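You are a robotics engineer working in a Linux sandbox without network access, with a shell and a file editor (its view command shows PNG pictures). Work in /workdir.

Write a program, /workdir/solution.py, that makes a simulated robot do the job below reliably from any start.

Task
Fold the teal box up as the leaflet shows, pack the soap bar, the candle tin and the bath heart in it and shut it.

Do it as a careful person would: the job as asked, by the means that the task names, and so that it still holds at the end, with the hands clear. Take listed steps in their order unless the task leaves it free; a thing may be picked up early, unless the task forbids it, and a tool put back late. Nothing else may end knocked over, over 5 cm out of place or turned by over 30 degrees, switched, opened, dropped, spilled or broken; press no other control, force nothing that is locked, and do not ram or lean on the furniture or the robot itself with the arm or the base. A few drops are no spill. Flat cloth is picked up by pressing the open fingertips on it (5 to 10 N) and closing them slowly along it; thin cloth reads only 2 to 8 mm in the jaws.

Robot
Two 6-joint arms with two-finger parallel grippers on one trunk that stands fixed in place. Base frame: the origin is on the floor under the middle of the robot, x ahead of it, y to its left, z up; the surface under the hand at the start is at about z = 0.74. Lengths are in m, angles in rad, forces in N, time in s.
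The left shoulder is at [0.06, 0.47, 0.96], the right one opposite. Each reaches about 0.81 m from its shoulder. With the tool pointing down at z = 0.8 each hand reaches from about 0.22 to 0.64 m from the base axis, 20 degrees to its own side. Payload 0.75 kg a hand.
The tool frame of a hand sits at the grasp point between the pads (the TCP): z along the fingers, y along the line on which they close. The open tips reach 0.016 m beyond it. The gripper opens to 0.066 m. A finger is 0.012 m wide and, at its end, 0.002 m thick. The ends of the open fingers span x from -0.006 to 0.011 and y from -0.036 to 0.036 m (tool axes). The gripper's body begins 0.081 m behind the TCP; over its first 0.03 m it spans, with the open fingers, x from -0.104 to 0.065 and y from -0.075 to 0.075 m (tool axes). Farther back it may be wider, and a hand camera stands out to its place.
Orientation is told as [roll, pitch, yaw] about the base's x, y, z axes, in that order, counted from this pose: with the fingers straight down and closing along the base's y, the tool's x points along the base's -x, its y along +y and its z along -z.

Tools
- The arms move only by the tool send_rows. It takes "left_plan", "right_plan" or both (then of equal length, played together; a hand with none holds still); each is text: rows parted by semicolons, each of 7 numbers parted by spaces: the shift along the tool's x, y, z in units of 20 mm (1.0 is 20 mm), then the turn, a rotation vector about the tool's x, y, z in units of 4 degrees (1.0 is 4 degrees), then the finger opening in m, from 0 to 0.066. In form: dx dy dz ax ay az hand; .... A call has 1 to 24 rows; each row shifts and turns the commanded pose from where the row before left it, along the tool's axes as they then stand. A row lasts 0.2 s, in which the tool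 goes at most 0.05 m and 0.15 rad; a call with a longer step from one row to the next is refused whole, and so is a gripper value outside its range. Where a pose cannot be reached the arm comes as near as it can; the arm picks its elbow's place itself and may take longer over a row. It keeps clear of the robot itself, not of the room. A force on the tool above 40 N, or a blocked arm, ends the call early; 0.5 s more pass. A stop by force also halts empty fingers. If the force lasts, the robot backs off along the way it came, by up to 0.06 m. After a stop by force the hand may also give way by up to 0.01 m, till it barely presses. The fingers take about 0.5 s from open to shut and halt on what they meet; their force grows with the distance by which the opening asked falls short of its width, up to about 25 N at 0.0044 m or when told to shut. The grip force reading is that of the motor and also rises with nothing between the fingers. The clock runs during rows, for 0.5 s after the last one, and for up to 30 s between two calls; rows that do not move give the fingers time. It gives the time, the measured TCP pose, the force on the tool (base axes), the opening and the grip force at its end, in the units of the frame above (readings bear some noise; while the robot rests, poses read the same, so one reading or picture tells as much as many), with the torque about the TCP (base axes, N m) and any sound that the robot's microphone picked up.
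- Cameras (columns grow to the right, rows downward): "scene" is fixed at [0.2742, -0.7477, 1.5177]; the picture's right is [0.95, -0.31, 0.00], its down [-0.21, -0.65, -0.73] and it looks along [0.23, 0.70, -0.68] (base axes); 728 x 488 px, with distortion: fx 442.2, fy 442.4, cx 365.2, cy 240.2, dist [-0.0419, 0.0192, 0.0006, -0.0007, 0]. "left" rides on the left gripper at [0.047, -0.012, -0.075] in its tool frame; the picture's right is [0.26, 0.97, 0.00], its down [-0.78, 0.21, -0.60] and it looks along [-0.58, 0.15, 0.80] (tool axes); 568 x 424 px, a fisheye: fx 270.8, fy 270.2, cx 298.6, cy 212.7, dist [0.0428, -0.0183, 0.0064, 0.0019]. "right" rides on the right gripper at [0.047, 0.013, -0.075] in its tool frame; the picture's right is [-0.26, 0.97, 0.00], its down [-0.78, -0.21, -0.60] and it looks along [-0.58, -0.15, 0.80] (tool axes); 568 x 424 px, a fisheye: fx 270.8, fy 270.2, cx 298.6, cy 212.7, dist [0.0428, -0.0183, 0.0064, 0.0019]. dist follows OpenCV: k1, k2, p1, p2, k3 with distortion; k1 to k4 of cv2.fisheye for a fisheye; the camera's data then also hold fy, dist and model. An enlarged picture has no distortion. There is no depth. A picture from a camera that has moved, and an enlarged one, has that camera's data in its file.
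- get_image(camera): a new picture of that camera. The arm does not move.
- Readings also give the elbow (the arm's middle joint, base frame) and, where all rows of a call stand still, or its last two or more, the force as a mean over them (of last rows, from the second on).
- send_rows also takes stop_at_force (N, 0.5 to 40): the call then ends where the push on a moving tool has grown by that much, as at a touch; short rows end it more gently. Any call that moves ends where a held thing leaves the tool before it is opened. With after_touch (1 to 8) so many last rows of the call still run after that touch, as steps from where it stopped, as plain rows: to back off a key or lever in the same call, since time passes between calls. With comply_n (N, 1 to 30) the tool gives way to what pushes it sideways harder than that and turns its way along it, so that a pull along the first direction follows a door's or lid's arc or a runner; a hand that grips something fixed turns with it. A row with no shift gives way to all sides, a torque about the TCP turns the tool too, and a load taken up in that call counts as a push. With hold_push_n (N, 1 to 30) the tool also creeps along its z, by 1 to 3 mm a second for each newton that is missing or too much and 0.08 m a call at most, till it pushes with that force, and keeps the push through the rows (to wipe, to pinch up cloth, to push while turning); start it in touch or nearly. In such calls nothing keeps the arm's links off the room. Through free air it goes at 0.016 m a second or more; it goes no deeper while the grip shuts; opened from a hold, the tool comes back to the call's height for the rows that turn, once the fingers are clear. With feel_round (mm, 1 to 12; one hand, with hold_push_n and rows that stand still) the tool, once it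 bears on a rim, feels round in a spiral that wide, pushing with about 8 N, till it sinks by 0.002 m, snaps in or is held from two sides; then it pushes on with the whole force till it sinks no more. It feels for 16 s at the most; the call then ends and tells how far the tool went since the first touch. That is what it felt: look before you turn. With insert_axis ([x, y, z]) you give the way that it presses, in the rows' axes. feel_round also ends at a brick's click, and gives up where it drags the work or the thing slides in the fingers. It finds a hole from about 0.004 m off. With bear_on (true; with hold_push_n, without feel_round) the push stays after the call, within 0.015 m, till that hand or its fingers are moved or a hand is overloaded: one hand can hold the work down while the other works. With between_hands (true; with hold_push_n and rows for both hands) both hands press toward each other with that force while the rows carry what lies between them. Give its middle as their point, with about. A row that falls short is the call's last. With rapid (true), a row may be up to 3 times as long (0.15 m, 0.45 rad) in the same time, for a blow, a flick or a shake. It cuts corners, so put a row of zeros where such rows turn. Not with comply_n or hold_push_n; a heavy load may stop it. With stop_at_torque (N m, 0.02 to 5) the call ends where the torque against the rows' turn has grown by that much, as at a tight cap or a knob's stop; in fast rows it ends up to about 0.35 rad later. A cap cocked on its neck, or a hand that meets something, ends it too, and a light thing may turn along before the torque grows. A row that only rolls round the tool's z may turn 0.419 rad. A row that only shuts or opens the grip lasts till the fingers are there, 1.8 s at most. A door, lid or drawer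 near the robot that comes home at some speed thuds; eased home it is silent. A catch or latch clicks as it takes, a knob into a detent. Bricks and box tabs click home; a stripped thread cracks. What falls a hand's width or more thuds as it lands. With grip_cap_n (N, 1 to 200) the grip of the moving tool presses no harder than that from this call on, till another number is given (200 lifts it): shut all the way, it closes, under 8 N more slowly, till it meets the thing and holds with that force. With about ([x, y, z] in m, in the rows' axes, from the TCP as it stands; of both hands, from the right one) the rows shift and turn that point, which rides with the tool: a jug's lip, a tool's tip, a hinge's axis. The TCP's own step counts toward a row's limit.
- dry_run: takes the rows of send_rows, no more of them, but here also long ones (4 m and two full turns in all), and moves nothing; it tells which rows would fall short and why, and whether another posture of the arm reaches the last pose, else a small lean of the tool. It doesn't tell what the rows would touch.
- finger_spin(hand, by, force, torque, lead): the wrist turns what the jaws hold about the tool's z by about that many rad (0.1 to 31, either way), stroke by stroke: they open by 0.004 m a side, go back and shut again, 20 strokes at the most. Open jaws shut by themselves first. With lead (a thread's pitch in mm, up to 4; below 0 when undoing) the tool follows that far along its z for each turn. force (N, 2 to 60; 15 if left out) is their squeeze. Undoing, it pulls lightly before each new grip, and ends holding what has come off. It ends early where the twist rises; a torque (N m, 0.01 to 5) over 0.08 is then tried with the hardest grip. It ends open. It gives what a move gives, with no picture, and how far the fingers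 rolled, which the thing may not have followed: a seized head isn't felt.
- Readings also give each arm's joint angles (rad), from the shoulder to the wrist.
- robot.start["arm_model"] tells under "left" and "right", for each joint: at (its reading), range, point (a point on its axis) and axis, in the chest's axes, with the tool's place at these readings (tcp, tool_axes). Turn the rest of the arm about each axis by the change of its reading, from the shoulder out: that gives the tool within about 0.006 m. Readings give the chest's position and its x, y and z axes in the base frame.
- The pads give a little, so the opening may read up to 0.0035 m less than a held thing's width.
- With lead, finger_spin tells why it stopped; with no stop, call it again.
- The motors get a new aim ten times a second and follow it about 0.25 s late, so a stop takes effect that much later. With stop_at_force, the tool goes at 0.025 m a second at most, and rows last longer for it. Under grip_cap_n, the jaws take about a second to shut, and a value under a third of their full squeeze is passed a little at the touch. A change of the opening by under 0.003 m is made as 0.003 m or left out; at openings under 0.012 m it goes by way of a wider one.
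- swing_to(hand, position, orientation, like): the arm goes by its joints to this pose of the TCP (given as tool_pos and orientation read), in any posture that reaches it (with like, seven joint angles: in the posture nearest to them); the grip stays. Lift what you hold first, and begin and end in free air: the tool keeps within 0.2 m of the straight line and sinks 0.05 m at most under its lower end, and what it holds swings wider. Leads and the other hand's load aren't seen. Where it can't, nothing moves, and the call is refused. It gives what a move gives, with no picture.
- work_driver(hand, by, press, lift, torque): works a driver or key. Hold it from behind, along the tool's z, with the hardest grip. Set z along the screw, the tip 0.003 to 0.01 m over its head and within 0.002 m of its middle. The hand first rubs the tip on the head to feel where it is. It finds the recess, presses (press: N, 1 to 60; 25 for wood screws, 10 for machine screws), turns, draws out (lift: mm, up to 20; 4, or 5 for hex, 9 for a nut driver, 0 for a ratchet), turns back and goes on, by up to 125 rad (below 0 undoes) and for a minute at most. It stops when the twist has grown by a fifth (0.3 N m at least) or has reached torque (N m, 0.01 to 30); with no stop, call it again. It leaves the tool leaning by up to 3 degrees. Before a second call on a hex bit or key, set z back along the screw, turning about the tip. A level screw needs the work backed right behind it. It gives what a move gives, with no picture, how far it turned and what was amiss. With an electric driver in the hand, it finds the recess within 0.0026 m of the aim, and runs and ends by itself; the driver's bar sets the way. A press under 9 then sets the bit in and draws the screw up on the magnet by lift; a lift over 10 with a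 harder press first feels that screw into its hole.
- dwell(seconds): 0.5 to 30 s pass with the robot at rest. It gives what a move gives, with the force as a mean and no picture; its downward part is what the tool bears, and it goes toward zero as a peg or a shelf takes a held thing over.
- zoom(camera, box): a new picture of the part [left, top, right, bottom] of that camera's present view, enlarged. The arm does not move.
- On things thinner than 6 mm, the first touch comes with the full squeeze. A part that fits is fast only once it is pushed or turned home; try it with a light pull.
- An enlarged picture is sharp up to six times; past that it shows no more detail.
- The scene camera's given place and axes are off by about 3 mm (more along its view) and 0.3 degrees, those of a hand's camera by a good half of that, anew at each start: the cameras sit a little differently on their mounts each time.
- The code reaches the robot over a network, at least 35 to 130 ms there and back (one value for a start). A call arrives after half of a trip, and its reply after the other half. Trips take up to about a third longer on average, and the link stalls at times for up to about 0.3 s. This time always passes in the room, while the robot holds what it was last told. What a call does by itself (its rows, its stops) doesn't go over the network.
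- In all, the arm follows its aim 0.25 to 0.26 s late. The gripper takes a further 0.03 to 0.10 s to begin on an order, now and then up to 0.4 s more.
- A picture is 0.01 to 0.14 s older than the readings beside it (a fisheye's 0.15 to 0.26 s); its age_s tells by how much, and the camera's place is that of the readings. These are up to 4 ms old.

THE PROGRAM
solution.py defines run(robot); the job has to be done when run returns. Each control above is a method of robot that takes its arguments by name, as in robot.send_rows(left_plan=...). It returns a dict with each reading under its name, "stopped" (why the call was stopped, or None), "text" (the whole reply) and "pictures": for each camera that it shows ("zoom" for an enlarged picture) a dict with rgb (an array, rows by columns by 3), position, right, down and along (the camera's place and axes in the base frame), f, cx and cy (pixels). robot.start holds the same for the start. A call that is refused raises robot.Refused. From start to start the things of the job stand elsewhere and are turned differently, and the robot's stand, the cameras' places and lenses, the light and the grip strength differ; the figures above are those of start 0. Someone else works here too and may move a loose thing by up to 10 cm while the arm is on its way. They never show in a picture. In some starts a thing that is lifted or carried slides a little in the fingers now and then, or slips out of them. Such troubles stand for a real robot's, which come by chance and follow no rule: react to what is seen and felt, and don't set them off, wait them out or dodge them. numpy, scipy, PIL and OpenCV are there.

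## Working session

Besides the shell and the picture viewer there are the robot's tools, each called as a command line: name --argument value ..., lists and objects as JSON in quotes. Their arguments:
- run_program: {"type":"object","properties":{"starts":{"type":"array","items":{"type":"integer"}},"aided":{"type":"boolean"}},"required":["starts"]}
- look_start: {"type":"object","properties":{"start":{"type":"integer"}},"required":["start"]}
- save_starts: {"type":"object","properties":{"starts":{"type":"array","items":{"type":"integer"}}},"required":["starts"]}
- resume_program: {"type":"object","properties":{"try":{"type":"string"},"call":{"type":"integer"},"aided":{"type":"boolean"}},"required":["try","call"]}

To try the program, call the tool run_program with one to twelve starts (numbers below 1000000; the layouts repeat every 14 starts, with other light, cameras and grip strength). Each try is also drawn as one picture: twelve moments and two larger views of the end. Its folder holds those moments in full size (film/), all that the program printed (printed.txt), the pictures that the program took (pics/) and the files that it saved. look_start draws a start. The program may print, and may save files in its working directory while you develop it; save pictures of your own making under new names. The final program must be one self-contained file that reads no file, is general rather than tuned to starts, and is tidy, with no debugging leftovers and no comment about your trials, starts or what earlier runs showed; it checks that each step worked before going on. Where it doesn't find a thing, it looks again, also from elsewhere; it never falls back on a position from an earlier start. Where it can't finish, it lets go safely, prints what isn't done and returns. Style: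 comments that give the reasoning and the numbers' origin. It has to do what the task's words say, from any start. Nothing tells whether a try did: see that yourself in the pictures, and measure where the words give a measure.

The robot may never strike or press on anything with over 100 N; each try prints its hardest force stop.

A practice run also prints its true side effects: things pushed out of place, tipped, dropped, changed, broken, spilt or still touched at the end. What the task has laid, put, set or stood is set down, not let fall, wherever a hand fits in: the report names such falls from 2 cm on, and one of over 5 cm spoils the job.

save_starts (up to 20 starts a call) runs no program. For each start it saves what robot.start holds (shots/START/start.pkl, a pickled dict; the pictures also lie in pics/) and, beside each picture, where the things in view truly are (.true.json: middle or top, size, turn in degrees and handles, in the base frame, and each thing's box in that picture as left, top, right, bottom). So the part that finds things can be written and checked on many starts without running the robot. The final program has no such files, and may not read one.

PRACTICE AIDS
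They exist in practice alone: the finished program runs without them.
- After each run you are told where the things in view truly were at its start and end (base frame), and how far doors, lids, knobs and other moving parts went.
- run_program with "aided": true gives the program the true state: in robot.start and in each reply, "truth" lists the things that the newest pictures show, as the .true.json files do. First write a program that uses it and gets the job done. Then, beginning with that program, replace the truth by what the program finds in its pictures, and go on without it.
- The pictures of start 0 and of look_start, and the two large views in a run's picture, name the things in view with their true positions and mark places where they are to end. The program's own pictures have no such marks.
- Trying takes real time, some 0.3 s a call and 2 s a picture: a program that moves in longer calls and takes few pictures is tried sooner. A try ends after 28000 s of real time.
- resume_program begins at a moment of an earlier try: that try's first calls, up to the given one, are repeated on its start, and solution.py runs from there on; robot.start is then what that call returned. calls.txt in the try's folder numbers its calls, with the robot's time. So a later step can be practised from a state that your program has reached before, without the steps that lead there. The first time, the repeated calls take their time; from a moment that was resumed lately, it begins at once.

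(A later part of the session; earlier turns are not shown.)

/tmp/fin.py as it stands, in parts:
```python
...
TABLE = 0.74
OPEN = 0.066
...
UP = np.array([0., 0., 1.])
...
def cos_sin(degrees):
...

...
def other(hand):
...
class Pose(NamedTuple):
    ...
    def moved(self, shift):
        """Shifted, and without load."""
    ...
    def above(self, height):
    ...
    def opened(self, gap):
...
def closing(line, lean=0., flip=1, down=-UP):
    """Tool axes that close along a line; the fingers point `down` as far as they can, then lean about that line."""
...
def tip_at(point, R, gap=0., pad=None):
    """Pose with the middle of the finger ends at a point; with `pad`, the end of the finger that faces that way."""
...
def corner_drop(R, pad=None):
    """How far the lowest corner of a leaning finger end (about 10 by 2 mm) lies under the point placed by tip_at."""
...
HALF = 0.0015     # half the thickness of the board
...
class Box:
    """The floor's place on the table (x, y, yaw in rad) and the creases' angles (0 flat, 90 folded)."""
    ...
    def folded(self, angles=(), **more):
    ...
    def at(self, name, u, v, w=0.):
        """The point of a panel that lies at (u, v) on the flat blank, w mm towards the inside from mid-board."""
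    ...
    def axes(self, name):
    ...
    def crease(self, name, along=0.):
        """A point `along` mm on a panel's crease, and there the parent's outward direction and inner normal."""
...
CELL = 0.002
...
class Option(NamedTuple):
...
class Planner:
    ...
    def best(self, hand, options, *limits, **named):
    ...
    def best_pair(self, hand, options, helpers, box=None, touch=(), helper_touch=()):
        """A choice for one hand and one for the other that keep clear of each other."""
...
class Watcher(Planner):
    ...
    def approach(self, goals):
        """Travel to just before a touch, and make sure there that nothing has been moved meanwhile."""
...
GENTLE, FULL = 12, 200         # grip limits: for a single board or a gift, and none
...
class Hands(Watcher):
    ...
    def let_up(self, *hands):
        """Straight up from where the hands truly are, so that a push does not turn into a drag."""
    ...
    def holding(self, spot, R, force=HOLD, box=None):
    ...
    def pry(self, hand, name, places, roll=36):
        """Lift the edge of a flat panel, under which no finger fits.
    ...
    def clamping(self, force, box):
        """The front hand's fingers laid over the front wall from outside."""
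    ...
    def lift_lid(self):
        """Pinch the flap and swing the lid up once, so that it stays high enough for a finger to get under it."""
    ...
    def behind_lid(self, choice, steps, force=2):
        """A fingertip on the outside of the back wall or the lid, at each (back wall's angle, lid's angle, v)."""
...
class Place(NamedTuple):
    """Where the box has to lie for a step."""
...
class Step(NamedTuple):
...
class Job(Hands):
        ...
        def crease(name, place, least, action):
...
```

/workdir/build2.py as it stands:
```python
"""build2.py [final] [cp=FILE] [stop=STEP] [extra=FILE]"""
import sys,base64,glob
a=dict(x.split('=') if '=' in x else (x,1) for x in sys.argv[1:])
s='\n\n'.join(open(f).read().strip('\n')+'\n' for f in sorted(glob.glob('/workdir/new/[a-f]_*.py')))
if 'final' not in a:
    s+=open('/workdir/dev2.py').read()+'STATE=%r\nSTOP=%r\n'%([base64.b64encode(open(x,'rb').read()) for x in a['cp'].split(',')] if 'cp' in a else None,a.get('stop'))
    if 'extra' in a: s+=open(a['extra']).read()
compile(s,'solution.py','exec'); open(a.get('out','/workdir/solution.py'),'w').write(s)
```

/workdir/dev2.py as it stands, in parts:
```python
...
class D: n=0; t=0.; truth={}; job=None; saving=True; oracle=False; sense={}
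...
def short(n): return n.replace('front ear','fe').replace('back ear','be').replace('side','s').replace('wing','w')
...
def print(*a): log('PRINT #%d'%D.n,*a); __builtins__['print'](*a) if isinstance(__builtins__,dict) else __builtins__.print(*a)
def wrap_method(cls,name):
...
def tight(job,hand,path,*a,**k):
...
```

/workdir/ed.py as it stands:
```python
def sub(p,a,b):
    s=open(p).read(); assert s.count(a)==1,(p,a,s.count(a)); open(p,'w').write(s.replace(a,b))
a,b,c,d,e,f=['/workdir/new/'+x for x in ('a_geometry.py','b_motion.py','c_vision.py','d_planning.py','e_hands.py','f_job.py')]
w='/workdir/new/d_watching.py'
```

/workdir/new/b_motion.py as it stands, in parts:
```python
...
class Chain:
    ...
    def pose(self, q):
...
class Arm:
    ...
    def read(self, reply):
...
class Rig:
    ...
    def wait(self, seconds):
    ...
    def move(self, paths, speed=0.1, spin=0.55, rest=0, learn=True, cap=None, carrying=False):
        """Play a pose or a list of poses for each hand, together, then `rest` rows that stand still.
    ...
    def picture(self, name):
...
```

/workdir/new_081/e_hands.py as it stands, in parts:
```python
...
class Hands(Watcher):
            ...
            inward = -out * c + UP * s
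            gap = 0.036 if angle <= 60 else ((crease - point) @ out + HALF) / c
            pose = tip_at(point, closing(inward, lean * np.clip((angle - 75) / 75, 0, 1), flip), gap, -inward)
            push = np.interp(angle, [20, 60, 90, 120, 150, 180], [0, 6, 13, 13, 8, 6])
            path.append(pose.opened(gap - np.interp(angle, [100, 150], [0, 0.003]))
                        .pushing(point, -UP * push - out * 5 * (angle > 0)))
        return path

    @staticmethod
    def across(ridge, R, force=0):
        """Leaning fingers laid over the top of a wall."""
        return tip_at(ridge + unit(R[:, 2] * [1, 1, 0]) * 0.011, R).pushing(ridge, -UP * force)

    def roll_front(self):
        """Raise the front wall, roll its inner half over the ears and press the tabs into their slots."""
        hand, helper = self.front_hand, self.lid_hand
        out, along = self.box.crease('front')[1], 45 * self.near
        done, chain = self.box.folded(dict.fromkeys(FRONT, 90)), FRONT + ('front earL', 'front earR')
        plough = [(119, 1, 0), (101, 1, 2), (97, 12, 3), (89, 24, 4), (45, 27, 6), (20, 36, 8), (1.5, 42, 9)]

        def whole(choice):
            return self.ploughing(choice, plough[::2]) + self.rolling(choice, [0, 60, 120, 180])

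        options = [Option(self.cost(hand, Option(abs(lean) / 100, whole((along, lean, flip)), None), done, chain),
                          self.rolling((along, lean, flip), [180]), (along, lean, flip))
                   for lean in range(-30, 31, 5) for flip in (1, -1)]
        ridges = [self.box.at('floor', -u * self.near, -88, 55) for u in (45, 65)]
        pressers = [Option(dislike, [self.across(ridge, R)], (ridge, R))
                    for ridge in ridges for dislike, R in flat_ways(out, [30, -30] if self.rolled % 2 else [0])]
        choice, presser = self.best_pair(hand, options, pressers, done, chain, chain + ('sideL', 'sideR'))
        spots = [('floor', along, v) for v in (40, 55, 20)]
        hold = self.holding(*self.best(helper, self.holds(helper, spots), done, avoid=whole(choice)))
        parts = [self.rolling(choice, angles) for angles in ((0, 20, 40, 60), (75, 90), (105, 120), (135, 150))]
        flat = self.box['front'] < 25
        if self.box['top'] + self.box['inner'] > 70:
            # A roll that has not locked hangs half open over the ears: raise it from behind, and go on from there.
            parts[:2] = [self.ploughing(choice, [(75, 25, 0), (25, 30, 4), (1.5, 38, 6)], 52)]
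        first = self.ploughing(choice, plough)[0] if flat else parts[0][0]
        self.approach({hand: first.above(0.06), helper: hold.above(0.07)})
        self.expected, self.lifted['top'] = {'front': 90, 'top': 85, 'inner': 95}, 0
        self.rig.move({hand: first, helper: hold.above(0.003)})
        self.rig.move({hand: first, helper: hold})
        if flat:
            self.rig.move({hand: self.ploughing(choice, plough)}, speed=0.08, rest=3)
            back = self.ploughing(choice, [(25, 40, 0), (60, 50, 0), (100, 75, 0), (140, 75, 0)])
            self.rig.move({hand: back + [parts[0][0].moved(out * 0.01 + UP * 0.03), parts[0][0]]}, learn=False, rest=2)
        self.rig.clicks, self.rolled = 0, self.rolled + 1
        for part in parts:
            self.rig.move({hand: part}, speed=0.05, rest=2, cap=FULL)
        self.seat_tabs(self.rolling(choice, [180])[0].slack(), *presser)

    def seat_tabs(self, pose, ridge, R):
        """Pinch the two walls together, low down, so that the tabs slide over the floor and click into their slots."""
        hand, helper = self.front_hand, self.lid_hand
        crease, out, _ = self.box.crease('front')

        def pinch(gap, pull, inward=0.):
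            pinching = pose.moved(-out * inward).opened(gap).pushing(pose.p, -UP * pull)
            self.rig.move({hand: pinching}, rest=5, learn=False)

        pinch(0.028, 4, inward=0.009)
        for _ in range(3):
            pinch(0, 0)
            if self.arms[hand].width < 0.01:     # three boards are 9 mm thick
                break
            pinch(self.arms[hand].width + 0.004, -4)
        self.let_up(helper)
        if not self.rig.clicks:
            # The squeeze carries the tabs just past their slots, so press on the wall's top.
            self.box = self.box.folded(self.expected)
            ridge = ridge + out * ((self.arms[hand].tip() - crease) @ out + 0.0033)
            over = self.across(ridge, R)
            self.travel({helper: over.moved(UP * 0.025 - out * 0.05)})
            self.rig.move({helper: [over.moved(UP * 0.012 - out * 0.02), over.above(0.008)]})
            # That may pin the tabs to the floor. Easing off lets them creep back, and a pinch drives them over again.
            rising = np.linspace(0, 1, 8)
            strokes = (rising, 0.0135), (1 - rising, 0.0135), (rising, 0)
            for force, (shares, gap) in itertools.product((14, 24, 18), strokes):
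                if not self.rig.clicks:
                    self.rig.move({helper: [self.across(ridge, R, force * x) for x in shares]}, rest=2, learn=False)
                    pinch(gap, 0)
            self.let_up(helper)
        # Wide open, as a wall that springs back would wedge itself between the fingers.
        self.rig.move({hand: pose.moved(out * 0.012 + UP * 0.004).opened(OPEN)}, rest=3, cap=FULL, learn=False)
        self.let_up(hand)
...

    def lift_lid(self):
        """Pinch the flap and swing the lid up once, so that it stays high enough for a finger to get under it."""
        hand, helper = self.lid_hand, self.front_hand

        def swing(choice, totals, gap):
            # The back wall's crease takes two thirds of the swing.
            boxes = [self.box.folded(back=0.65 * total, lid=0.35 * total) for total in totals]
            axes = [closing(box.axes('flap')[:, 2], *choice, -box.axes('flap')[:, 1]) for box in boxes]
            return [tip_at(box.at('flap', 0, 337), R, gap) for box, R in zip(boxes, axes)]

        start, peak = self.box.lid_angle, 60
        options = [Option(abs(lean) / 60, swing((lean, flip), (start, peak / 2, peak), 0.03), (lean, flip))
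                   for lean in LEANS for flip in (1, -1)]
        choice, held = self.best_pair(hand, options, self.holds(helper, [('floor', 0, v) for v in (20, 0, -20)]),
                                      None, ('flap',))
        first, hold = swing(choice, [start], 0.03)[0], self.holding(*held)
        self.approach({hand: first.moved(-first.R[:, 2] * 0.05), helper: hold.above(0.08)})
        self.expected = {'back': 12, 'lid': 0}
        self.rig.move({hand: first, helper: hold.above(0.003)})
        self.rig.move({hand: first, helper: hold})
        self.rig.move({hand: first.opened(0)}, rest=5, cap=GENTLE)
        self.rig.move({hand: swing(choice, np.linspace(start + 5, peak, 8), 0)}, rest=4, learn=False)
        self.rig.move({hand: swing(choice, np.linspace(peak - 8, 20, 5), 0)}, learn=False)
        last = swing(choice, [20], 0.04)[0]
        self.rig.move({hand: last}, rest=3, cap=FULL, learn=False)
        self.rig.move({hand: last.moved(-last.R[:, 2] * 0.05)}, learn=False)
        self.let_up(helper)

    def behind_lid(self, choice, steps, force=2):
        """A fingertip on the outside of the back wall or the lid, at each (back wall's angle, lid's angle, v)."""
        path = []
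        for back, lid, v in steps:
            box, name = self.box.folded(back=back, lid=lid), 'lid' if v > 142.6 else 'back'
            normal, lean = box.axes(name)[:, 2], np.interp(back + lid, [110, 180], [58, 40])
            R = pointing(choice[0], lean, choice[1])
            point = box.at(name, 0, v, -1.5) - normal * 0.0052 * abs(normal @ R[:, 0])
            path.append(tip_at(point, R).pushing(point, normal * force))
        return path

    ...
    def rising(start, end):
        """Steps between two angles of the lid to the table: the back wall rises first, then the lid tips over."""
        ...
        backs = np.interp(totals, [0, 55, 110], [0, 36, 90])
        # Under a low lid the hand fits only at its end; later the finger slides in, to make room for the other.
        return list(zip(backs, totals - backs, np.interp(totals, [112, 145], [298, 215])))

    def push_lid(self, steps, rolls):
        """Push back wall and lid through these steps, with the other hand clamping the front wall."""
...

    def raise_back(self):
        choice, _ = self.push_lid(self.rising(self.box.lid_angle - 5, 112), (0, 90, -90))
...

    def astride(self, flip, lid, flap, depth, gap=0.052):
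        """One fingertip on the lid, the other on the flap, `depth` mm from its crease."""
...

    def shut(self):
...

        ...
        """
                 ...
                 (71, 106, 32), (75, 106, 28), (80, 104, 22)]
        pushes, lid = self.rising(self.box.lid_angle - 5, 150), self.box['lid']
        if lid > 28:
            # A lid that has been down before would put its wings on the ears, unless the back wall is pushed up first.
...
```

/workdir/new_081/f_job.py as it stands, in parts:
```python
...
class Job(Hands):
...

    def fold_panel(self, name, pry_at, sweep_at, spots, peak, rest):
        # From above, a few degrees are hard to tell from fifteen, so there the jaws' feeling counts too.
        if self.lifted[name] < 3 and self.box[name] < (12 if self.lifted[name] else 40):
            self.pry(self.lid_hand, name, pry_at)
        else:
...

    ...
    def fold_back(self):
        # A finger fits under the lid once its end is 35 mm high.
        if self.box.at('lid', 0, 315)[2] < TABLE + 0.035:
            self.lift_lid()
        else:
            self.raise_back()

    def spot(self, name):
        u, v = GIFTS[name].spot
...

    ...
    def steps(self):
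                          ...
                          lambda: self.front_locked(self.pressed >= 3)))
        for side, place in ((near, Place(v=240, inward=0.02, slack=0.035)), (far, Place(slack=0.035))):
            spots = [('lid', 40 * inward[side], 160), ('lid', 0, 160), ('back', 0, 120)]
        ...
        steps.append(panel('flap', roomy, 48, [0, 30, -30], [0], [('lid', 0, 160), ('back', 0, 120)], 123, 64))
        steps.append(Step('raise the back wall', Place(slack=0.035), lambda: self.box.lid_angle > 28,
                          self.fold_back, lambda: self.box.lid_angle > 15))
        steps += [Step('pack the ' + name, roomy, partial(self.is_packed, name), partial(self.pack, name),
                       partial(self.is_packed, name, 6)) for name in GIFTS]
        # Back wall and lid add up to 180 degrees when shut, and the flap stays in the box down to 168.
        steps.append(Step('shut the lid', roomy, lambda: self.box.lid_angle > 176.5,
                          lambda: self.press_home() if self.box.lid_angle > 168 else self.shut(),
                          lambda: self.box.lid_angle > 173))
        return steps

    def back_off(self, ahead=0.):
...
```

```bash
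cd /workdir; python3 - <<'E'
from ed import *
s=open(e).read()
i,j=s.index('    def lift_lid(self):'),s.index('    def behind_lid(self')
s=s[:i]+'''    @staticmethod
    def rising(start, end):
        """Steps between two angles of the lid to the table: the back wall rises first, then the lid tips over."""
        totals = np.linspace(start, end, 12)
        backs = np.interp(totals, [0, 55, 110], [0, 36, 90])
        return list(zip(backs, totals - backs))

    def under_flap(self, choice, steps):
        """The outer finger, sloped like a wedge, up to 22 mm under the flap at each (back wall's angle, lid's angle)."""
        c, s = cos_sin(50)     # any flatter, and the finger's back would meet the table
        inward, path = self.box.crease('front')[1] * c + UP * s, []
        R = closing(inward, *choice)
        for back, lid in steps:
            box = self.box.folded(back=back, lid=lid)
            edge = box.at('flap', 0, 357.6, -1.5)
            # The flap's edge rides on the pad until the flap is the steeper one; then the fingertip rides on the flap.
            way = min(R[:, 2], -box.axes('flap')[:, 1], key=lambda way: way @ box.axes('flap')[:, 2])
            point = edge + way * min(0.022, (edge[2] - TABLE - 0.001 - corner_drop(R, inward)) / -way[2])
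            path.append(tip_at(point, R, OPEN, inward))
        return path

    def raise_back(self):
        """Swing the lid up by its end until the back wall stands against the ears."""
        hand, helper = self.lid_hand, self.front_hand
        steps = self.rising(max(0, self.box.lid_angle - 8), 112)
        options = [Option(abs(lean) / 30, self.under_flap((lean, flip), steps), (lean, flip))
                   for lean in LEANS for flip in (1, -1)]
        choice = self.best(hand, options, Box(self.box.pose))
        path, clamp = self.under_flap(choice, steps), self.clamping(18, self.box.folded(back=90, lid=30))
        first = path[0].moved(self.box.axes('floor')[:, 1] * 0.03)
        self.approach({hand: first.moved(-first.R[:, 2] * 0.04 + UP * 0.03), helper: clamp.above(0.06)})
        self.expected, self.lifted['flap'] = {'back': 36, 'lid': 7, 'flap': self.box['flap']}, 0
        self.rig.move({hand: first.above(0.003), helper: clamp.above(0.006)})
        self.rig.move({hand: first, helper: clamp}, rest=1)
        self.rig.move({hand: path[:2]}, speed=0.04, learn=False)
        self.rig.move({hand: path[2:]}, learn=False)
        self.rig.wait(4)
        back = self.under_flap(choice, self.rising(105, 35))
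        self.rig.move({hand: back + [back[-1].moved(-first.R[:, 2] * 0.06)]}, learn=False)
        self.let_up(helper)

    def pinching(self, name, spot, choice, angles, gap=0.):
        """The jaws on a spot of a wing or the flap at each of these angles, coming in from the lid's end."""
        boxes = [self.box.folded({name: angle}) for angle in angles]
        return [tip_at(box.at(name, *spot), closing(box.axes(name)[:, 2], *choice, -box.axes(name)[:, 1]), gap)
                for box in boxes]

    def bend(self, name, spot, leans, peak, rest, seconds):
        """Fold a wing or the flap of the raised lid. A push would only swing the lid, so pinch the panel and turn it."""
        hand, helper, start = self.lid_hand, self.front_hand, self.box[name]
        options = [Option(0.1 * k, self.pinching(name, spot, (lean, flip), np.linspace(start, peak, 6)), (lean, flip))
                   for k, lean in enumerate(leans) for flip in (1, -1)]
        holds = self.holds(helper, [('floor', 0, v) for v in (0, -30, 30)])
        choice, held = self.best_pair(hand, options, holds, None, (name, 'lid', 'flap'))
        first, hold = self.pinching(name, spot, choice, [start], 0.044)[0], self.holding(*held)
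        self.approach({hand: first.moved(-first.R[:, 2] * 0.05), helper: hold.above(0.08)})
        self.expected = {name: rest, 'back': self.box['back']}
        self.rig.move({hand: first, helper: hold.above(0.003)})
        self.rig.move({hand: first, helper: hold})
        self.rig.move({hand: first.opened(0)}, rest=5, cap=FULL, learn=False)
        self.rig.move({hand: self.pinching(name, spot, choice, np.linspace(start, peak, 16))}, rest=2, learn=False)
        self.rig.wait(seconds)
        self.rig.move({hand: self.pinching(name, spot, choice, np.linspace(peak, rest, 8))}, learn=False)
        last = self.pinching(name, spot, choice, [rest], 0.03)[0]
        self.rig.move({hand: last}, rest=3, cap=FULL, learn=False)
        self.rig.move({hand: last.moved(-last.R[:, 2] * 0.05)}, learn=False)
        self.let_up(helper)

'''+s[j:]
i=s.index('    @staticmethod\n    def rising',s.index('    def behind_lid')); j=s.index('    def push_lid')
s=s[:i]+s[j:]
i=s.index('    def raise_back',s.index('    def push_lid')); j=s.index('    def astride')
s=s[:i]+s[j:]
open(e,'w').write(s)
sub(e,"""        pushes, lid = self.rising(self.box.lid_angle - 5, 150), self.box['lid']
""","""        # Under a low lid the hand fits only at its end; later the finger slides in, to make room for the other.
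        pushes = [(*x, np.interp(sum(x), [112, 145], [298, 215])) for x in self.rising(self.box.lid_angle - 5, 150)]
        lid = self.box['lid']
""")
sub(f,"""        # A finger fits under the lid once its end is 35 mm high.
        if self.box.at('lid', 0, 315)[2] < TABLE + 0.035:
            self.lift_lid()
        else:
            self.raise_back()
""","""        if self.box.lid_angle < 8 and self.lies_flat('flap'):
            self.pry(self.lid_hand, 'flap', [0, 30, -30])
        else:
            self.raise_back()
""")
sub(f,"""    def fold_panel(self, name, pry_at, sweep_at, spots, peak, rest):
        # From above, a few degrees are hard to tell from fifteen, so there the jaws' feeling counts too.
        if self.lifted[name] < 3 and self.box[name] < (12 if self.lifted[name] else 40):
""","""    def lies_flat(self, name):
        # From above, a few degrees are hard to tell from fifteen, so there the jaws' feeling counts too.
        return self.lifted[name] < 3 and self.box[name] < (12 if self.lifted[name] else 40)

    def fold_panel(self, name, pry_at, sweep_at, spots, peak, rest):
        if self.lies_flat(name):
""")
s=open(f).read()
i=s.index("        for side, place in ((near, Place(v=240"); j=s.index("        steps += [Step('pack the '")
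s=s[:i]+'''        steps.append(Step('raise the back wall', Place(slack=0.035), lambda: self.box.lid_angle > 28,
                          self.fold_back, lambda: self.box.lid_angle > 15))
        for side in (far, near):
            leans = [lean * inward[side] for lean in (35, 30, 40, 25)]
            bend = partial(self.bend, 'wing' + side, (-108 * inward[side], 279), leans, 155, 92, 4)
            steps.append(crease('wing' + side, roomy, 86, bend))
        # The flap is bent no more than it must be, as only its spring against the front wall holds the lid.
        bend = partial(self.bend, 'flap', (0, 335), sorted(LEANS, key=abs), 123, 64, 0.5)
        steps.append(crease('flap', roomy, 48, bend))
'''+s[j:]
open(f,'w').write(s)
E
cat > exp/k1.py <<'E'
@wrap_method(Rig,'wait')
def _(old,self,seconds):
    old(self,seconds)
    if D.job.locked and not D.job.packed:
        now={}
        for c in ('scene',D.job.front_hand,D.job.lid_hand): self.picture(c); now.update(D.now)
        log('   held #%d'%D.n,' '.join('%s %.0f'%(short(n),now[n]) for n in ('back','lid','flap','wingL','wingR') if n in now),'F',self.arms[D.job.lid_hand].force,'w %.1f'%(self.arms[D.job.lid_hand].width*1000))
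@wrap_method(Job,'attempt')
def _(old,self,action,*a):
    if max([v for k,v in self.count.items() if 'wing' in str(k) or 'flap' in str(k)]+[self.count['raise the back wall']-2])>2: raise SystemExit
    old(self,action,*a)
E
cat > t22.py <<'E'
import sys,glob,pickle,zlib,os
os.system('python3 build2.py out=/tmp/dv.py'); exec(open('/tmp/dv.py').read())
log=lambda *a,**k: __builtins__.print(*a)
def loadcp(p):
    job,n=pickle.loads(zlib.decompress(open(p,'rb').read())); job.table=job.table.astype(np.float32)*CELL; D.job=job; return job
if __name__=='__main__':
  for p in ('runs/080_start129/cp0240.pkl','runs/080_start125/cp0285.pkl'):
    j=loadcp(p); h=j.lid_hand; j.box=j.box.folded(flap=16)
    for flip in (1,-1):
        log('raise',flip,tight(j,h,j.under_flap((0,flip),j.rising(0,112)),Box(j.box.pose))[0])
    j.box=j.box.folded(back=35,lid=6)
    for n,sg in (('wingR',1),('wingL',-1)):
        for flip in (1,-1):
            for lean in (20,35,45):
                log(n,flip,lean,tight(j,h,j.pinching(n,(108*sg,279),(-sg*lean,flip),np.linspace(0,155,6)),None,(n,'lid','flap'))[0])
    j.box=j.box.folded(wingL=92,wingR=92)
    for flip in (1,-1):
        for lean in (-30,-15,0,15,30):
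            log('flap',flip,lean,tight(j,h,j.pinching('flap',(0,335),(lean,flip),np.linspace(15,123,6)),None,('lid','flap'))[0])
E
python3 t22.py
```

```text
raise 1 rolled_wrist=-0.36 wrist_flip=-3.38
raise -1 
wingR 1 20 
wingR 1 35 straight_wrist=-0.32 rolled_wrist=0.07 box=-0.28
wingR 1 45 straight_wrist=-0.14 rolled_wrist=-0.19 wrist_flip=-1.92 box=-0.51
wingR -1 20 rolled_wrist=-0.01 wrist_flip=-2.46 box=0.26
wingR -1 35 straight_wrist=-0.36 wrist_flip=-1.33 box=-0.42
wingR -1 45 straight_wrist=-0.07 box=-0.67
wingL 1 20 straight_wrist=0.06 rolled_wrist=-0.21 wrist_flip=-2.20 box=0.26
wingL 1 35 straight_wrist=0.10 rolled_wrist=0.27 stand=0.05 box=-0.42
wingL 1 45 stand=-0.98 box=-0.67
wingL -1 20 straight_wrist=0.16
wingL -1 35 straight_wrist=0.00 rolled_wrist=-0.21 wrist_flip=-2.48 box=-0.28
wingL -1 45 rolled_wrist=-0.09 wrist_flip=-2.78 stand=0.23 box=-0.51
flap 1 -30 bent_wrist=-2.49 rolled_wrist=-0.13 wrist_flip=-3.13 shoulder=0.24 box=0.33
flap 1 -15 bent_wrist=-1.41 rolled_wrist=-0.05 wrist_flip=-3.07
flap 1 0 bent_wrist=-0.30 rolled_wrist=0.04 wrist_flip=-2.94
flap 1 15 rolled_wrist=0.23 wrist_flip=-2.67
flap 1 30 straight_wrist=-0.06 wrist_flip=-1.75
flap -1 -30 bent_wrist=-2.52 shoulder=0.15
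flap -1 -15 bent_wrist=-1.44
flap -1 0 bent_wrist=-0.32
flap -1 15 
flap -1 30 straight_wrist=0.01 box=0.33
raise 1 
raise -1 rolled_wrist=-0.36 wrist_flip=-3.38
wingR 1 20 straight_wrist=0.16
wingR 1 35 straight_wrist=-0.08 rolled_wrist=-0.24 wrist_flip=-2.47 box=-0.28
wingR 1 45 rolled_wrist=-0.16 wrist_flip=-2.77 box=-0.51
wingR -1 20 straight_wrist=0.08 rolled_wrist=-0.23 wrist_flip=-2.20 box=0.26
wingR -1 35 straight_wrist=0.00 rolled_wrist=0.13 stand=0.05 box=-0.42
wingR -1 45 stand=-0.98 box=-0.67
wingL 1 20 rolled_wrist=-0.20 wrist_flip=-2.47 box=0.26
wingL 1 35 straight_wrist=-0.43 wrist_flip=-1.51 leaflet=-0.56 box=-0.42
wingL 1 45 stretched_arm=0.04 straight_wrist=-0.14 bent_wrist=0.23 shoulder=-0.43 leaflet=-1.43 box=-0.67
wingL -1 20 rolled_wrist=0.24
wingL -1 35 straight_wrist=-0.37 rolled_wrist=-0.12 box=-0.28
wingL -1 45 stretched_arm=0.27 straight_wrist=-0.20 rolled_wrist=-0.49 wrist_flip=-3.12 shoulder=-0.01 box=-0.51
flap 1 -30 straight_wrist=-0.05 box=0.33
flap 1 -15 
flap 1 0 bent_wrist=-0.64
flap 1 15 bent_wrist=-1.96 shoulder=0.14
flap 1 30 stretched_arm=-0.25 bent_wrist=-3.78 shoulder=-1.66
flap -1 -30 straight_wrist=-0.12 wrist_flip=-1.79
flap -1 -15 rolled_wrist=0.12 wrist_flip=-2.70
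flap -1 0 bent_wrist=-0.60 rolled_wrist=-0.06 wrist_flip=-2.96
flap -1 15 bent_wrist=-1.91 rolled_wrist=-0.15 wrist_flip=-3.08 shoulder=0.28
flap -1 30 stretched_arm=-0.17 bent_wrist=-3.53 rolled_wrist=-0.23 wrist_flip=-3.14 shoulder=-1.20 box=0.33
```

```bash
cd /workdir; python3 - <<'E'
from ed import *
sub(f,"for lean in (35, 30, 40, 25)]","for lean in (25, 20, 15, 10)]")
sub(e,"options = [Option(0.1 * k, self.pinching(","options = [Option(0.05 * k, self.pinching(")
E
python3 build2.py cp=runs/080_start129/cp0240.pkl stop="fold the flap" extra=exp/k1.py
```

```text
(no output)
```

resume_program --try "080_start129" --call 240 --aided true

```text
start 129: the program ran to its end; ended at 761 s after 72 calls; force stops 0; side effects: none; picture: runs/082_start129/film.png
truly, at the start (base frame, m): teal box middle [0.386, -0.167, 0.741], turned 14.0 degrees; soap bar middle [0.598, 0.287, 0.752], turned -10.0 degrees; teal box inside top [0.385, -0.166, 0.743], turned 14.0 degrees; candle tin middle [0.446, -0.468, 0.753], turned 71.0 degrees; bath heart middle [0.282, 0.26, 0.751], turned 35.0 degrees; teal box lid middle [0.329, 0.055, 0.741], turned to 0.0 degrees (shut 90.0, open 0.0); teal box right lid wing middle [0.427, 0.083, 0.741], turned to 0.0 degrees (shut 90.0, open 0.0); teal box lid flap middle [0.302, 0.159, 0.741], turned to 0.0 degrees (shut 90.0, open 0.0); teal box left lid wing middle [0.229, 0.033, 0.741], turned to 0.0 degrees (shut 90.0, open 0.0); teal box back wall middle [0.357, -0.054, 0.741], turned to -0.0 degrees (shut 90.0, open 0.0); teal box right back ear middle [0.465, -0.026, 0.741], turned to 0.0 degrees (shut 90.0, open 0.0); teal box left back ear middle [0.248, -0.082, 0.741], turned to 0.0 degrees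 (shut 90.0, open 0.0); teal box left side middle [0.277, -0.195, 0.741], turned to 0.0 degrees (shut 90.0, open 0.0); teal box right side middle [0.494, -0.139, 0.741], turned to 0.0 degrees (shut 90.0, open 0.0); teal box left front ear middle [0.306, -0.309, 0.741], turned to -0.0 degrees (shut 90.0, open 0.0); teal box front wall middle [0.415, -0.281, 0.741], turned to -0.0 degrees (shut 90.0, open 0.0)
truly, at the end (base frame, m): teal box middle [0.373, -0.009, 0.741], turned 1.0 degrees; soap bar middle [0.598, 0.287, 0.752], turned -10.0 degrees; teal box inside top [0.372, -0.007, 0.743], turned 1.0 degrees; candle tin middle [0.446, -0.468, 0.753], turned 71.0 degrees; bath heart middle [0.55, 0.387, 0.751], turned 35.0 degrees; teal box lid flap middle [0.368, 0.292, 0.868], turned to -3.0 degrees (shut 90.0, open 0.0); teal box wall top middle [0.374, -0.098, 0.792], turned to 93.9 degrees (shut 90.0, open 0.0); teal box front wall middle [0.374, -0.101, 0.767], turned to 89.5 degrees (shut 90.0, open 0.0); teal box inner wall middle [0.374, -0.094, 0.767], turned to 85.3 degrees (shut 90.0, open 0.0); teal box lid middle [0.369, 0.199, 0.815], turned to -6.1 degrees (shut 90.0, open 0.0); teal box right lid wing middle [0.454, 0.193, 0.834], turned to 84.0 degrees (shut 90.0, open 0.0); teal box left side middle [0.286, -0.01, 0.767], turned to 90.1 degrees (shut 90.0, open 0.0); teal box left lid wing middle [0.267, 0.2, 0.817], turned to 0.1 degrees (shut 90.0, open 0.0); teal box right side middle [0.459, -0.008, 0.767], turned to 90.0 degrees (shut 90.0, open 0.0); teal box left back ear middle [0.313, 0.077, 0.767], turned to 92.3 degrees (shut 90.0, open 0.0); teal box right back ear middle [0.429, 0.08, 0.767], turned to 90.2 degrees (shut 90.0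, open 0.0)
truly, parts that move: teal box lid turns from 90 (shut) to 0 (open) degrees: 0 at the start, -16.2 to 19.6 on the way, -6.1 at the end; teal box right lid wing turns from 90 (shut) to 0 (open) degrees: 0 at the start, -0.4 to 143.1 on the way, 84 at the end; teal box lid flap turns from 90 (shut) to 0 (open) degrees: 0 at the start, -16.9 to 43.7 on the way, -3 at the end; teal box left lid wing turns from 90 (shut) to 0 (open) degrees: 0 at the start, 0 to 0.1 on the way, 0.1 at the end; teal box back wall turns from 90 (shut) to 0 (open) degrees: -0 at the start, -1.5 to 90.5 on the way, 36.2 at the end; teal box right back ear turns from 90 (shut) to 0 (open) degrees: 0 at the start, -75.4 to 171.4 on the way, 90.2 at the end; teal box left back ear turns from 90 (shut) to 0 (open) degrees: 0 at the start, -73 to 172 on the way, 92.3 at the end; teal box left side turns from 90 (shut) to 0 (open) degrees: 0 at the start, 0 to 159.3 on the way, 90.1 at the end
```

```bash
cd /workdir; d=$(ls -d runs/* | tail -1); echo $d; cut -c1-170 $d/log.txt
```

```text
runs/082_start129
#240 raise the back wall fold_back
  look #253 619s (379,-4,1.6) w0.000 e(0,-2,0.3) flap 19/18 soap(597,283)e4 candle(446,-470)e2 bath(546,387)e4
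#253 raise the back wall fold_back
   held #264 back 90 lid 20 flap 20 wL 0 wR 0 F [-3.   3.8 -0.3] w 64.2
  look #270 659s (376,-7,1.2) w0.000 e(0,-2,-0.0) back 38 lid 5/6 flap 18/20
#270 fold the wingR 
   held #283 back 39 lid -2 flap -15 wR 143 F [ 4.3 -2.4 -3.9] w 4.2
  look #292 714s (375,-9,1.2) w0.000 e(0,-3,0.1) back 41 flap 0/-3 wR 84/84
#292 fold the wingR 
   held #303 lid -16 flap -16 wR 135 F [ 4.8 -4.  -0.1] w 5.9
  look #312 761s (373,-10,1.2) w0.000 e(0,-2,0.3) back 38 lid -8/-6 wR 83/84
stopped on purpose
end #312 761 s {('fold the sideR', 'preparing'): 3, 'fold the wingR': 3}
```

```bash
cd /workdir; python3 - <<'E'
from ed import *
s=open(e).read()
i,j=s.index('    def bend(self'),s.index('    def behind_lid(self')
s=s[:i]+'''    def reach_in(self, name, paths, rest):
        """Hold the tray, and slide the open jaws over the lid's end to the start of the best of some paths."""
        hand, helper = self.lid_hand, self.front_hand
        options = [Option(0.025 * k, path, path) for k, path in enumerate(paths)]
        holds = self.holds(helper, [('floor', 0, v) for v in (0, -30, 30)])
        path, held = self.best_pair(hand, options, holds, None, (name, 'lid', 'flap'))
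        hold = self.holding(*held)
        self.approach({hand: path[0].moved(-path[0].R[:, 2] * 0.05), helper: hold.above(0.08)})
        self.expected = {name: rest, 'back': self.box['back']}
        self.rig.move({hand: path[0], helper: hold.above(0.003)})
        self.rig.move({hand: path[0], helper: hold})
        return path

    def draw_out(self, pose):
        self.rig.move({self.lid_hand: pose}, rest=3, learn=False)
        self.rig.move({self.lid_hand: pose.moved(-pose.R[:, 2] * 0.05)}, learn=False)
        self.let_up(self.front_hand)

    def bend(self, name, spot, leans, peak, rest, seconds):
        """Fold a wing or the flap of the raised lid. A push would only swing the lid, so pinch the panel and turn it."""
        hand, angles = self.lid_hand, np.linspace(self.box[name], peak, 12)
        path = self.reach_in(name, [self.pinching(name, spot, way, angles, 0.044)
                                    for way in itertools.product(leans, (1, -1))], rest)
        self.rig.move({hand: path[0].opened(0)}, rest=5, cap=FULL, learn=False)
        self.rig.move({hand: [pose.opened(0) for pose in path]}, learn=False)
        self.rig.wait(seconds)
        back = [pose.opened(0) for pose, angle in zip(path, angles) if angle > rest - 6][::-1]
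        self.rig.move({hand: back}, learn=False)
        self.draw_out(back[-1].opened(0.03))

    def squeeze(self, name, leans, gap):
        """Set a standing wing's crease: one finger strokes it down on to the lid, and the other backs the lid."""
        crease, out, up = self.box.crease(name, 46)
        # The upper pad's mm out from the crease and over the lid, and the opening. The lower one passes well under
        # the crease, as the lid's height is known only to some mm.
        steps = np.array([(36, 27, 46), (8, 27, 42), (-8, 24, 30), (-20, 17, 20), (-24, gap - 1.5, gap)]) / 1000
        axes = [closing(up, *way, -self.box.axes('lid')[:, 1]) for way in itertools.product(leans, (1, -1))]
        path = self.reach_in(name, [[tip_at(crease + out * far + up * high, R, wide, -up) for far, high, wide in steps]
                                    for R in axes], 95)
        self.rig.move({self.lid_hand: path}, speed=0.03, cap=FULL, learn=False)
        self.rig.wait(1)
        self.rig.move({self.lid_hand: path[::-1]}, speed=0.06, learn=False)
        self.draw_out(path[0])

'''+s[j:]
open(e,'w').write(s)
sub(f,"""            leans = [lean * inward[side] for lean in (25, 20, 15, 10)]
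            bend = partial(self.bend, 'wing' + side, (-108 * inward[side], 279), leans, 155, 92, 4)
            steps.append(crease('wing' + side, roomy, 86, bend))
""","""            steps.append(crease('wing' + side, roomy, 86, partial(self.fold_wing, 'wing' + side, inward[side])))
""")
sub(f,"""    def spot(self, name):""","""    def fold_wing(self, name, inward):
        # Coming in a little from the side, the fingers keep off the flap.
        leans = inward * np.array([25, 20, 15, 10])
        if self.box[name] < 50:
            self.bend(name, (-110 * inward, 279), leans, 135, 72, 2)
        else:
            self.squeeze(name, leans, 12)

    def spot(self, name):""")
E
sed -i 's/-2\])>2/-1])>3/' exp/k1.py
python3 build2.py cp=runs/082_start129/cp0270.pkl stop="fold the flap" extra=exp/k1.py; head -3 runs/082_start129/calls.txt; tail -1 runs/082_start129/calls.txt
```

```text
1 6.8 s send_rows
2 9.9 s send_rows
3 10.0 s get_image
312 761.1 s get_image
```

resume_program --try "082_start129" --call 270 --aided true

```text
start 129: the program ran to its end; ended at 742 s after 40 calls; force stops 0; side effects: none; picture: runs/083_start129/film.png
truly, at the start (base frame, m): teal box middle [0.386, -0.167, 0.741], turned 14.0 degrees; soap bar middle [0.598, 0.287, 0.752], turned -10.0 degrees; teal box inside top [0.385, -0.166, 0.743], turned 14.0 degrees; candle tin middle [0.446, -0.468, 0.753], turned 71.0 degrees; bath heart middle [0.282, 0.26, 0.751], turned 35.0 degrees; teal box lid middle [0.329, 0.055, 0.741], turned to 0.0 degrees (shut 90.0, open 0.0); teal box right lid wing middle [0.427, 0.083, 0.741], turned to 0.0 degrees (shut 90.0, open 0.0); teal box lid flap middle [0.302, 0.159, 0.741], turned to 0.0 degrees (shut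 90.0, open 0.0); teal box left lid wing middle [0.229, 0.033, 0.741], turned to 0.0 degrees (shut 90.0, open 0.0); teal box back wall middle [0.357, -0.054, 0.741], turned to -0.0 degrees (shut 90.0, open 0.0); teal box right back ear middle [0.465, -0.026, 0.741], turned to 0.0 degrees (shut 90.0, open 0.0); teal box left back ear middle [0.248, -0.082, 0.741], turned to 0.0 degrees (shut 90.0, open 0.0); teal box left side middle [0.277, -0.195, 0.741], turned to 0.0 degrees (shut 90.0, open 0.0); teal box right side middle [0.494, -0.139, 0.741], turned to 0.0 degrees (shut 90.0, open 0.0); teal box left front ear middle [0.306, -0.309, 0.741], turned to -0.0 degrees (shut 90.0, open 0.0); teal box front wall middle [0.415, -0.281, 0.741], turned to -0.0 degrees (shut 90.0, open 0.0)
truly, at the end (base frame, m): teal box middle [0.37, -0.008, 0.741], turned 3.0 degrees; soap bar middle [0.598, 0.287, 0.752], turned -10.0 degrees; teal box inside top [0.37, -0.006, 0.743], turned 3.0 degrees; candle tin middle [0.446, -0.468, 0.753], turned 71.0 degrees; bath heart middle [0.55, 0.387, 0.751], turned 35.0 degrees; teal box lid flap middle [0.356, 0.271, 0.899], turned to 0.6 degrees (shut 90.0, open 0.0); teal box wall top middle [0.374, -0.096, 0.792], turned to 93.9 degrees (shut 90.0, open 0.0); teal box front wall middle [0.374, -0.1, 0.767], turned to 89.5 degrees (shut 90.0, open 0.0); teal box inner wall middle [0.374, -0.093, 0.767], turned to 85.3 degrees (shut 90.0, open 0.0); teal box lid middle [0.36, 0.19, 0.828], turned to 5.4 degrees (shut 90.0, open 0.0); teal box right lid wing middle [0.445, 0.184, 0.845], turned to 82.3 degrees (shut 90.0, open 0.0); teal box left lid wing middle [0.258, 0.187, 0.831], turned to 0.1 degrees (shut 90.0, open 0.0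); teal box left side middle [0.283, -0.012, 0.767], turned to 90.1 degrees (shut 90.0, open 0.0); teal box right side middle [0.456, -0.004, 0.767], turned to 90.0 degrees (shut 90.0, open 0.0); teal box left back ear middle [0.308, 0.076, 0.767], turned to 92.3 degrees (shut 90.0, open 0.0); teal box right back ear middle [0.423, 0.083, 0.767], turned to 90.2 degrees (shut 90.0, open 0.0)
truly, parts that move: teal box lid turns from 90 (shut) to 0 (open) degrees: 0 at the start, 0 to 19.6 on the way, 5.4 at the end; teal box right lid wing turns from 90 (shut) to 0 (open) degrees: 0 at the start, -0.6 to 148.9 on the way, 82.3 at the end; teal box lid flap turns from 90 (shut) to 0 (open) degrees: 0 at the start, -7.7 to 43.7 on the way, 0.6 at the end; teal box left lid wing turns from 90 (shut) to 0 (open) degrees: 0 at the start, 0 to 0.1 on the way, 0.1 at the end; teal box back wall turns from 90 (shut) to 0 (open) degrees: -0 at the start, -0 to 90.5 on the way, 35.7 at the end; teal box right back ear turns from 90 (shut) to 0 (open) degrees: 0 at the start, 0 to 90.2 on the way, 90.2 at the end; teal box left back ear turns from 90 (shut) to 0 (open) degrees: 0 at the start, 0 to 92.4 on the way, 92.3 at the end; teal box left side turns from 90 (shut) to 0 (open) degrees: 0 at the start, 0 to 90.1 on the way, 90.1 at the end
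```

```bash
cd /workdir; d=$(ls -d runs/* | tail -1); echo $d; cut -c1-170 $d/log.txt
```

```text
runs/083_start129
#270 fold the wingR 
   held #280 back 37 lid 5 flap -8 wR 134 F [ 3.7 -1.9 -1.7] w 2.0
  look #288 693s (374,-9,1.1) w0.000 e(-0,-3,0.0) back 41 flap 3/0 wR 74/74 soap(597,283)e4 candle(446,-470)e2 bath(547,387)e3
#288 fold the wingR 
   held #300 back 37 lid 4 flap 1 wR 149 F [ 4.3 -0.4 -1.1] w 11.4
  look #310 741s (370,-9,3.0) w0.000 e(0,-3,0.2) back 39 wR 83/82
stopped on purpose
end #310 741 s {('fold the sideR', 'preparing'): 3, 'fold the wingR': 4}
```

```bash
cd /workdir; grep "squeeze\|reach_in\|draw_out" runs/083_start129/moves.txt | tail -7 | cut -c1-150; python3 - <<'E'
from PIL import Image, ImageDraw
import glob
P=sorted(glob.glob('runs/083_start129/pics/*.png')); print([p.split('/')[-1][:-4] for p in P])
P=[p for p in P if 'scene' not in p]
W=Image.new('RGB',(3*500,373))
for j,p in enumerate(P[-5:-2]): W.paste(Image.open(p).convert('RGB').resize((500,373)),(j*500,0))
W.save('pics/s.png')
E
```

```text
#283 draw_out:1837 | l uvz [ 94 242 186] err [ 1  2 -2] F [ 0 -1 -2] w 29.7 sq 0 wR 74 back 38
#293 reach_in:1831 | l uvz [116 224 126] err [-2 -3  0] F [ 2 -1  1] w 45.8 sq 0 | r uvz [ 0 -1  7] err [ 1 -1  1] F [0 1 1] w 0.0 sq 26 wR 74 back 37
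#294 reach_in:1832 | l uvz [117 227 125] err [-1  0  0] F [ 2 -1 -2] w 45.8 sq 0 | r uvz [ 0 -1  3] err [ 0 -1  0] F [ 0  0 30] w 0.0 sq 26 wR 74 back
#296 squeeze:1861 | l uvz [ 64 232 126] err [6 5 0] F [ 6 -1 -2] w 11.4 sq 6 wR 149 back 37
#301 squeeze:1863 | l uvz [118 229 125] err [1 2 0] F [-3  1  0] w 44.7 sq 0 wR 82 back 36
#302 draw_out:1836 | l uvz [119 228 124] err [ 1  1 -1] F [1 0 0] w 44.7 sq 0 wR 82 back 36
#303 draw_out:1837 | l uvz [126 266 155] err [ 0  2 -3] F [-1  0 -1] w 44.7 sq 0 wR 82 back 36
['314_right', '317_left', '323_scene', '324_right', '325_left', '332_left', '333_right', '337_left', '344_scene', '345_right', '346_left', '355_left', '356_right']
```

View /workdir/pics/s.png

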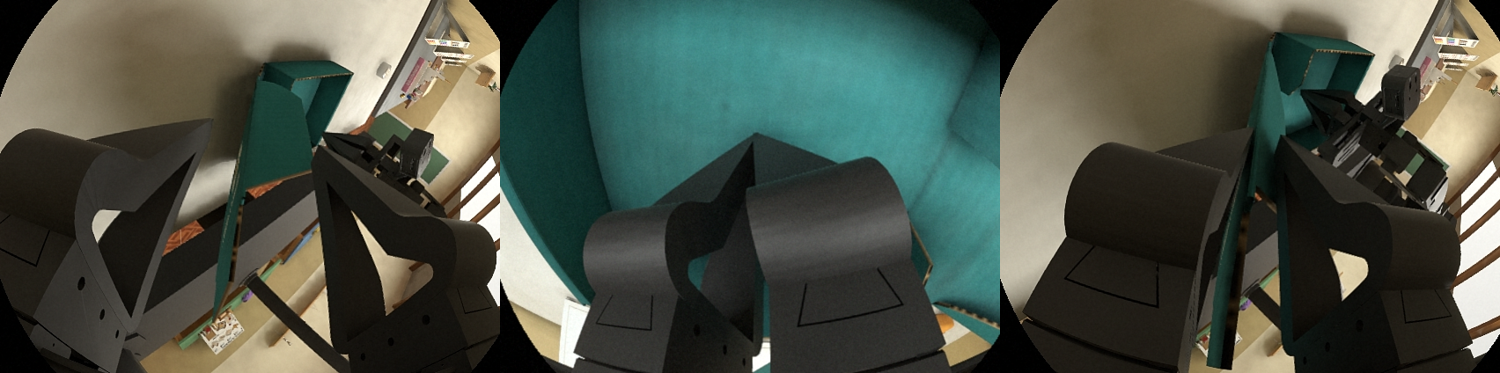

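```bash
cd /workdir; python3 - <<'E'
from ed import *
s=open(e).read()
i,j=s.index('    def squeeze(self'),s.index('    def behind_lid(self')
s=s[:i]+'''    def squeezing(self, name, choice, angle):
        """One pad behind the lid and one behind a wing at this angle, each with its edge 28 mm from the crease."""
        (crease, out, up), (c, s) = self.box.crease(name, 46), cos_sin(angle / 2)
        R = closing(out * c + up * s, *choice, -self.box.axes('lid')[:, 1])
        return tip_at(crease + (0.028 * s - 0.006) * (up * c - out * s), R, 2 * (0.028 * c + HALF * s))

    def squeeze(self, name, leans, peak):
        """Fold a standing wing on between the jaws, further than it can go with a finger inside it."""
        paths = [[self.squeezing(name, way, angle) for angle in np.linspace(self.box[name] - 25, peak, 10)]
                 for way in itertools.product(leans, (1, -1))]
        # The jaws come in a little low, as the lid's height is known only to some mm.
        low = -self.box.axes('lid')[:, 2] * 0.008
        path = self.reach_in(name, [[path[0].moved(low)] + path for path in paths], 95)
        self.rig.move({self.lid_hand: path}, speed=0.03, spin=0.3, cap=FULL, learn=False)
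        self.rig.wait(1)
        self.rig.move({self.lid_hand: path[::-1]}, speed=0.06, learn=False)
        self.draw_out(path[0])

'''+s[j:]
open(e,'w').write(s)
sub(f,"self.squeeze(name, leans, 12)","self.squeeze(name, leans, 170)")
sub(f,"[25, 20, 15, 10]","[20, 25, 15, 10]")
E
sed -i 's/-1\])>3/-1])>5/' exp/k1.py
cat >> t22.py <<'E'
    j.box=j.box.folded(wingL=72,wingR=72,flap=0)
    for n,sg in (('wingR',1),('wingL',-1)):
        for flip in (1,-1):
            log('squeeze',n,flip,tight(j,h,[j.squeezing(n,(-sg*20,flip),a) for a in np.linspace(45,170,6)],None,(n,'lid','flap'))[0])
E
python3 t22.py | grep squeeze; python3 build2.py cp=runs/083_start129/cp0288.pkl stop="fold the flap" extra=exp/k1.py
```

```text
squeeze wingR 1 rolled_wrist=-0.47 wrist_flip=-3.35
squeeze wingR -1 box=0.11
squeeze wingL 1 stand=-0.69 box=0.11
squeeze wingL -1 
squeeze wingR 1 
squeeze wingR -1 stand=0.16 box=0.11
squeeze wingL 1 box=0.11
squeeze wingL -1 rolled_wrist=-0.39 wrist_flip=-3.35
```

resume_program --try "083_start129" --call 288 --aided true

```text
start 129: the program ran to its end; ended at 882 s after 98 calls; force stops 0; side effects: none; picture: runs/084_start129/film.png
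truly, at the start (base frame, m): teal box middle [0.386, -0.167, 0.741], turned 14.0 degrees; soap bar middle [0.598, 0.287, 0.752], turned -10.0 degrees; teal box inside top [0.385, -0.166, 0.743], turned 14.0 degrees; candle tin middle [0.446, -0.468, 0.753], turned 71.0 degrees; bath heart middle [0.282, 0.26, 0.751], turned 35.0 degrees; teal box lid middle [0.329, 0.055, 0.741], turned to 0.0 degrees (shut 90.0, open 0.0); teal box right lid wing middle [0.427, 0.083, 0.741], turned to 0.0 degrees (shut 90.0, open 0.0); teal box lid flap middle [0.302, 0.159, 0.741], turned to 0.0 degrees (shut 90.0, open 0.0); teal box left lid wing middle [0.229, 0.033, 0.741], turned to 0.0 degrees (shut 90.0, open 0.0); teal box back wall middle [0.357, -0.054, 0.741], turned to -0.0 degrees (shut 90.0, open 0.0); teal box right back ear middle [0.465, -0.026, 0.741], turned to 0.0 degrees (shut 90.0, open 0.0); teal box left back ear middle [0.248, -0.082, 0.741], turned to 0.0 degrees (shut 90.0, open 0.0); teal box left side middle [0.277, -0.195, 0.741], turned to 0.0 degrees (shut 90.0, open 0.0); teal box right side middle [0.494, -0.139, 0.741], turned to 0.0 degrees (shut 90.0, open 0.0); teal box left front ear middle [0.306, -0.309, 0.741], turned to -0.0 degrees (shut 90.0, open 0.0); teal box front wall middle [0.415, -0.281, 0.741], turned to -0.0 degrees (shut 90.0, open 0.0)
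truly, at the end (base frame, m): teal box middle [0.37, -0.014, 0.741], turned 0.0 degrees; soap bar middle [0.598, 0.287, 0.752], turned -10.0 degrees; teal box inside top [0.37, -0.013, 0.743], turned 0.0 degrees; candle tin middle [0.446, -0.468, 0.753], turned 71.0 degrees; bath heart middle [0.55, 0.387, 0.751], turned 35.0 degrees; teal box lid flap middle [0.37, 0.237, 0.906], turned to 75.4 degrees (shut 90.0, open 0.0); teal box wall top middle [0.37, -0.103, 0.792], turned to 93.9 degrees (shut 90.0, open 0.0); teal box front wall middle [0.37, -0.106, 0.767], turned to 89.5 degrees (shut 90.0, open 0.0); teal box inner wall middle [0.37, -0.099, 0.767], turned to 85.3 degrees (shut 90.0, open 0.0); teal box lid middle [0.37, 0.183, 0.83], turned to 6.3 degrees (shut 90.0, open 0.0); teal box left lid wing middle [0.289, 0.172, 0.847], turned to 93.2 degrees (shut 90.0, open 0.0); teal box right lid wing middle [0.45, 0.172, 0.847], turned to 97.5 degrees (shut 90.0, open 0.0); teal box left side middle [0.284, -0.014, 0.767], turned to 90.1 degrees (shut 90.0, open 0.0); teal box right side middle [0.457, -0.014, 0.767], turned to 90.0 degrees (shut 90.0, open 0.0); teal box left back ear middle [0.312, 0.073, 0.767], turned to 92.3 degrees (shut 90.0, open 0.0); teal box right back ear middle [0.428, 0.074, 0.767], turned to 90.1 degrees (shut 90.0, open 0.0)
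truly, parts that move: teal box lid turns from 90 (shut) to 0 (open) degrees: 0 at the start, 0 to 10.2 on the way, 6.3 at the end; teal box right lid wing turns from 90 (shut) to 0 (open) degrees: 0 at the start, -0.6 to 172 on the way, 97.5 at the end; teal box lid flap turns from 90 (shut) to 0 (open) degrees: 0 at the start, -23.2 to 132.7 on the way, 75.4 at the end; teal box left lid wing turns from 90 (shut) to 0 (open) degrees: 0 at the start, 0 to 172 on the way, 93.2 at the end; teal box back wall turns from 90 (shut) to 0 (open) degrees: -0 at the start, -0 to 39.4 on the way, 35.9 at the end; teal box right back ear turns from 90 (shut) to 0 (open) degrees: 0 at the start, 0 to 90.2 on the way, 90.1 at the end; teal box left back ear turns from 90 (shut) to 0 (open) degrees: 0 at the start, 0 to 92.4 on the way, 92.3 at the end; teal box left side turns from 90 (shut) to 0 (open) degrees: 0 at the start, 0 to 90.1 on the way, 90.1 at the end
```

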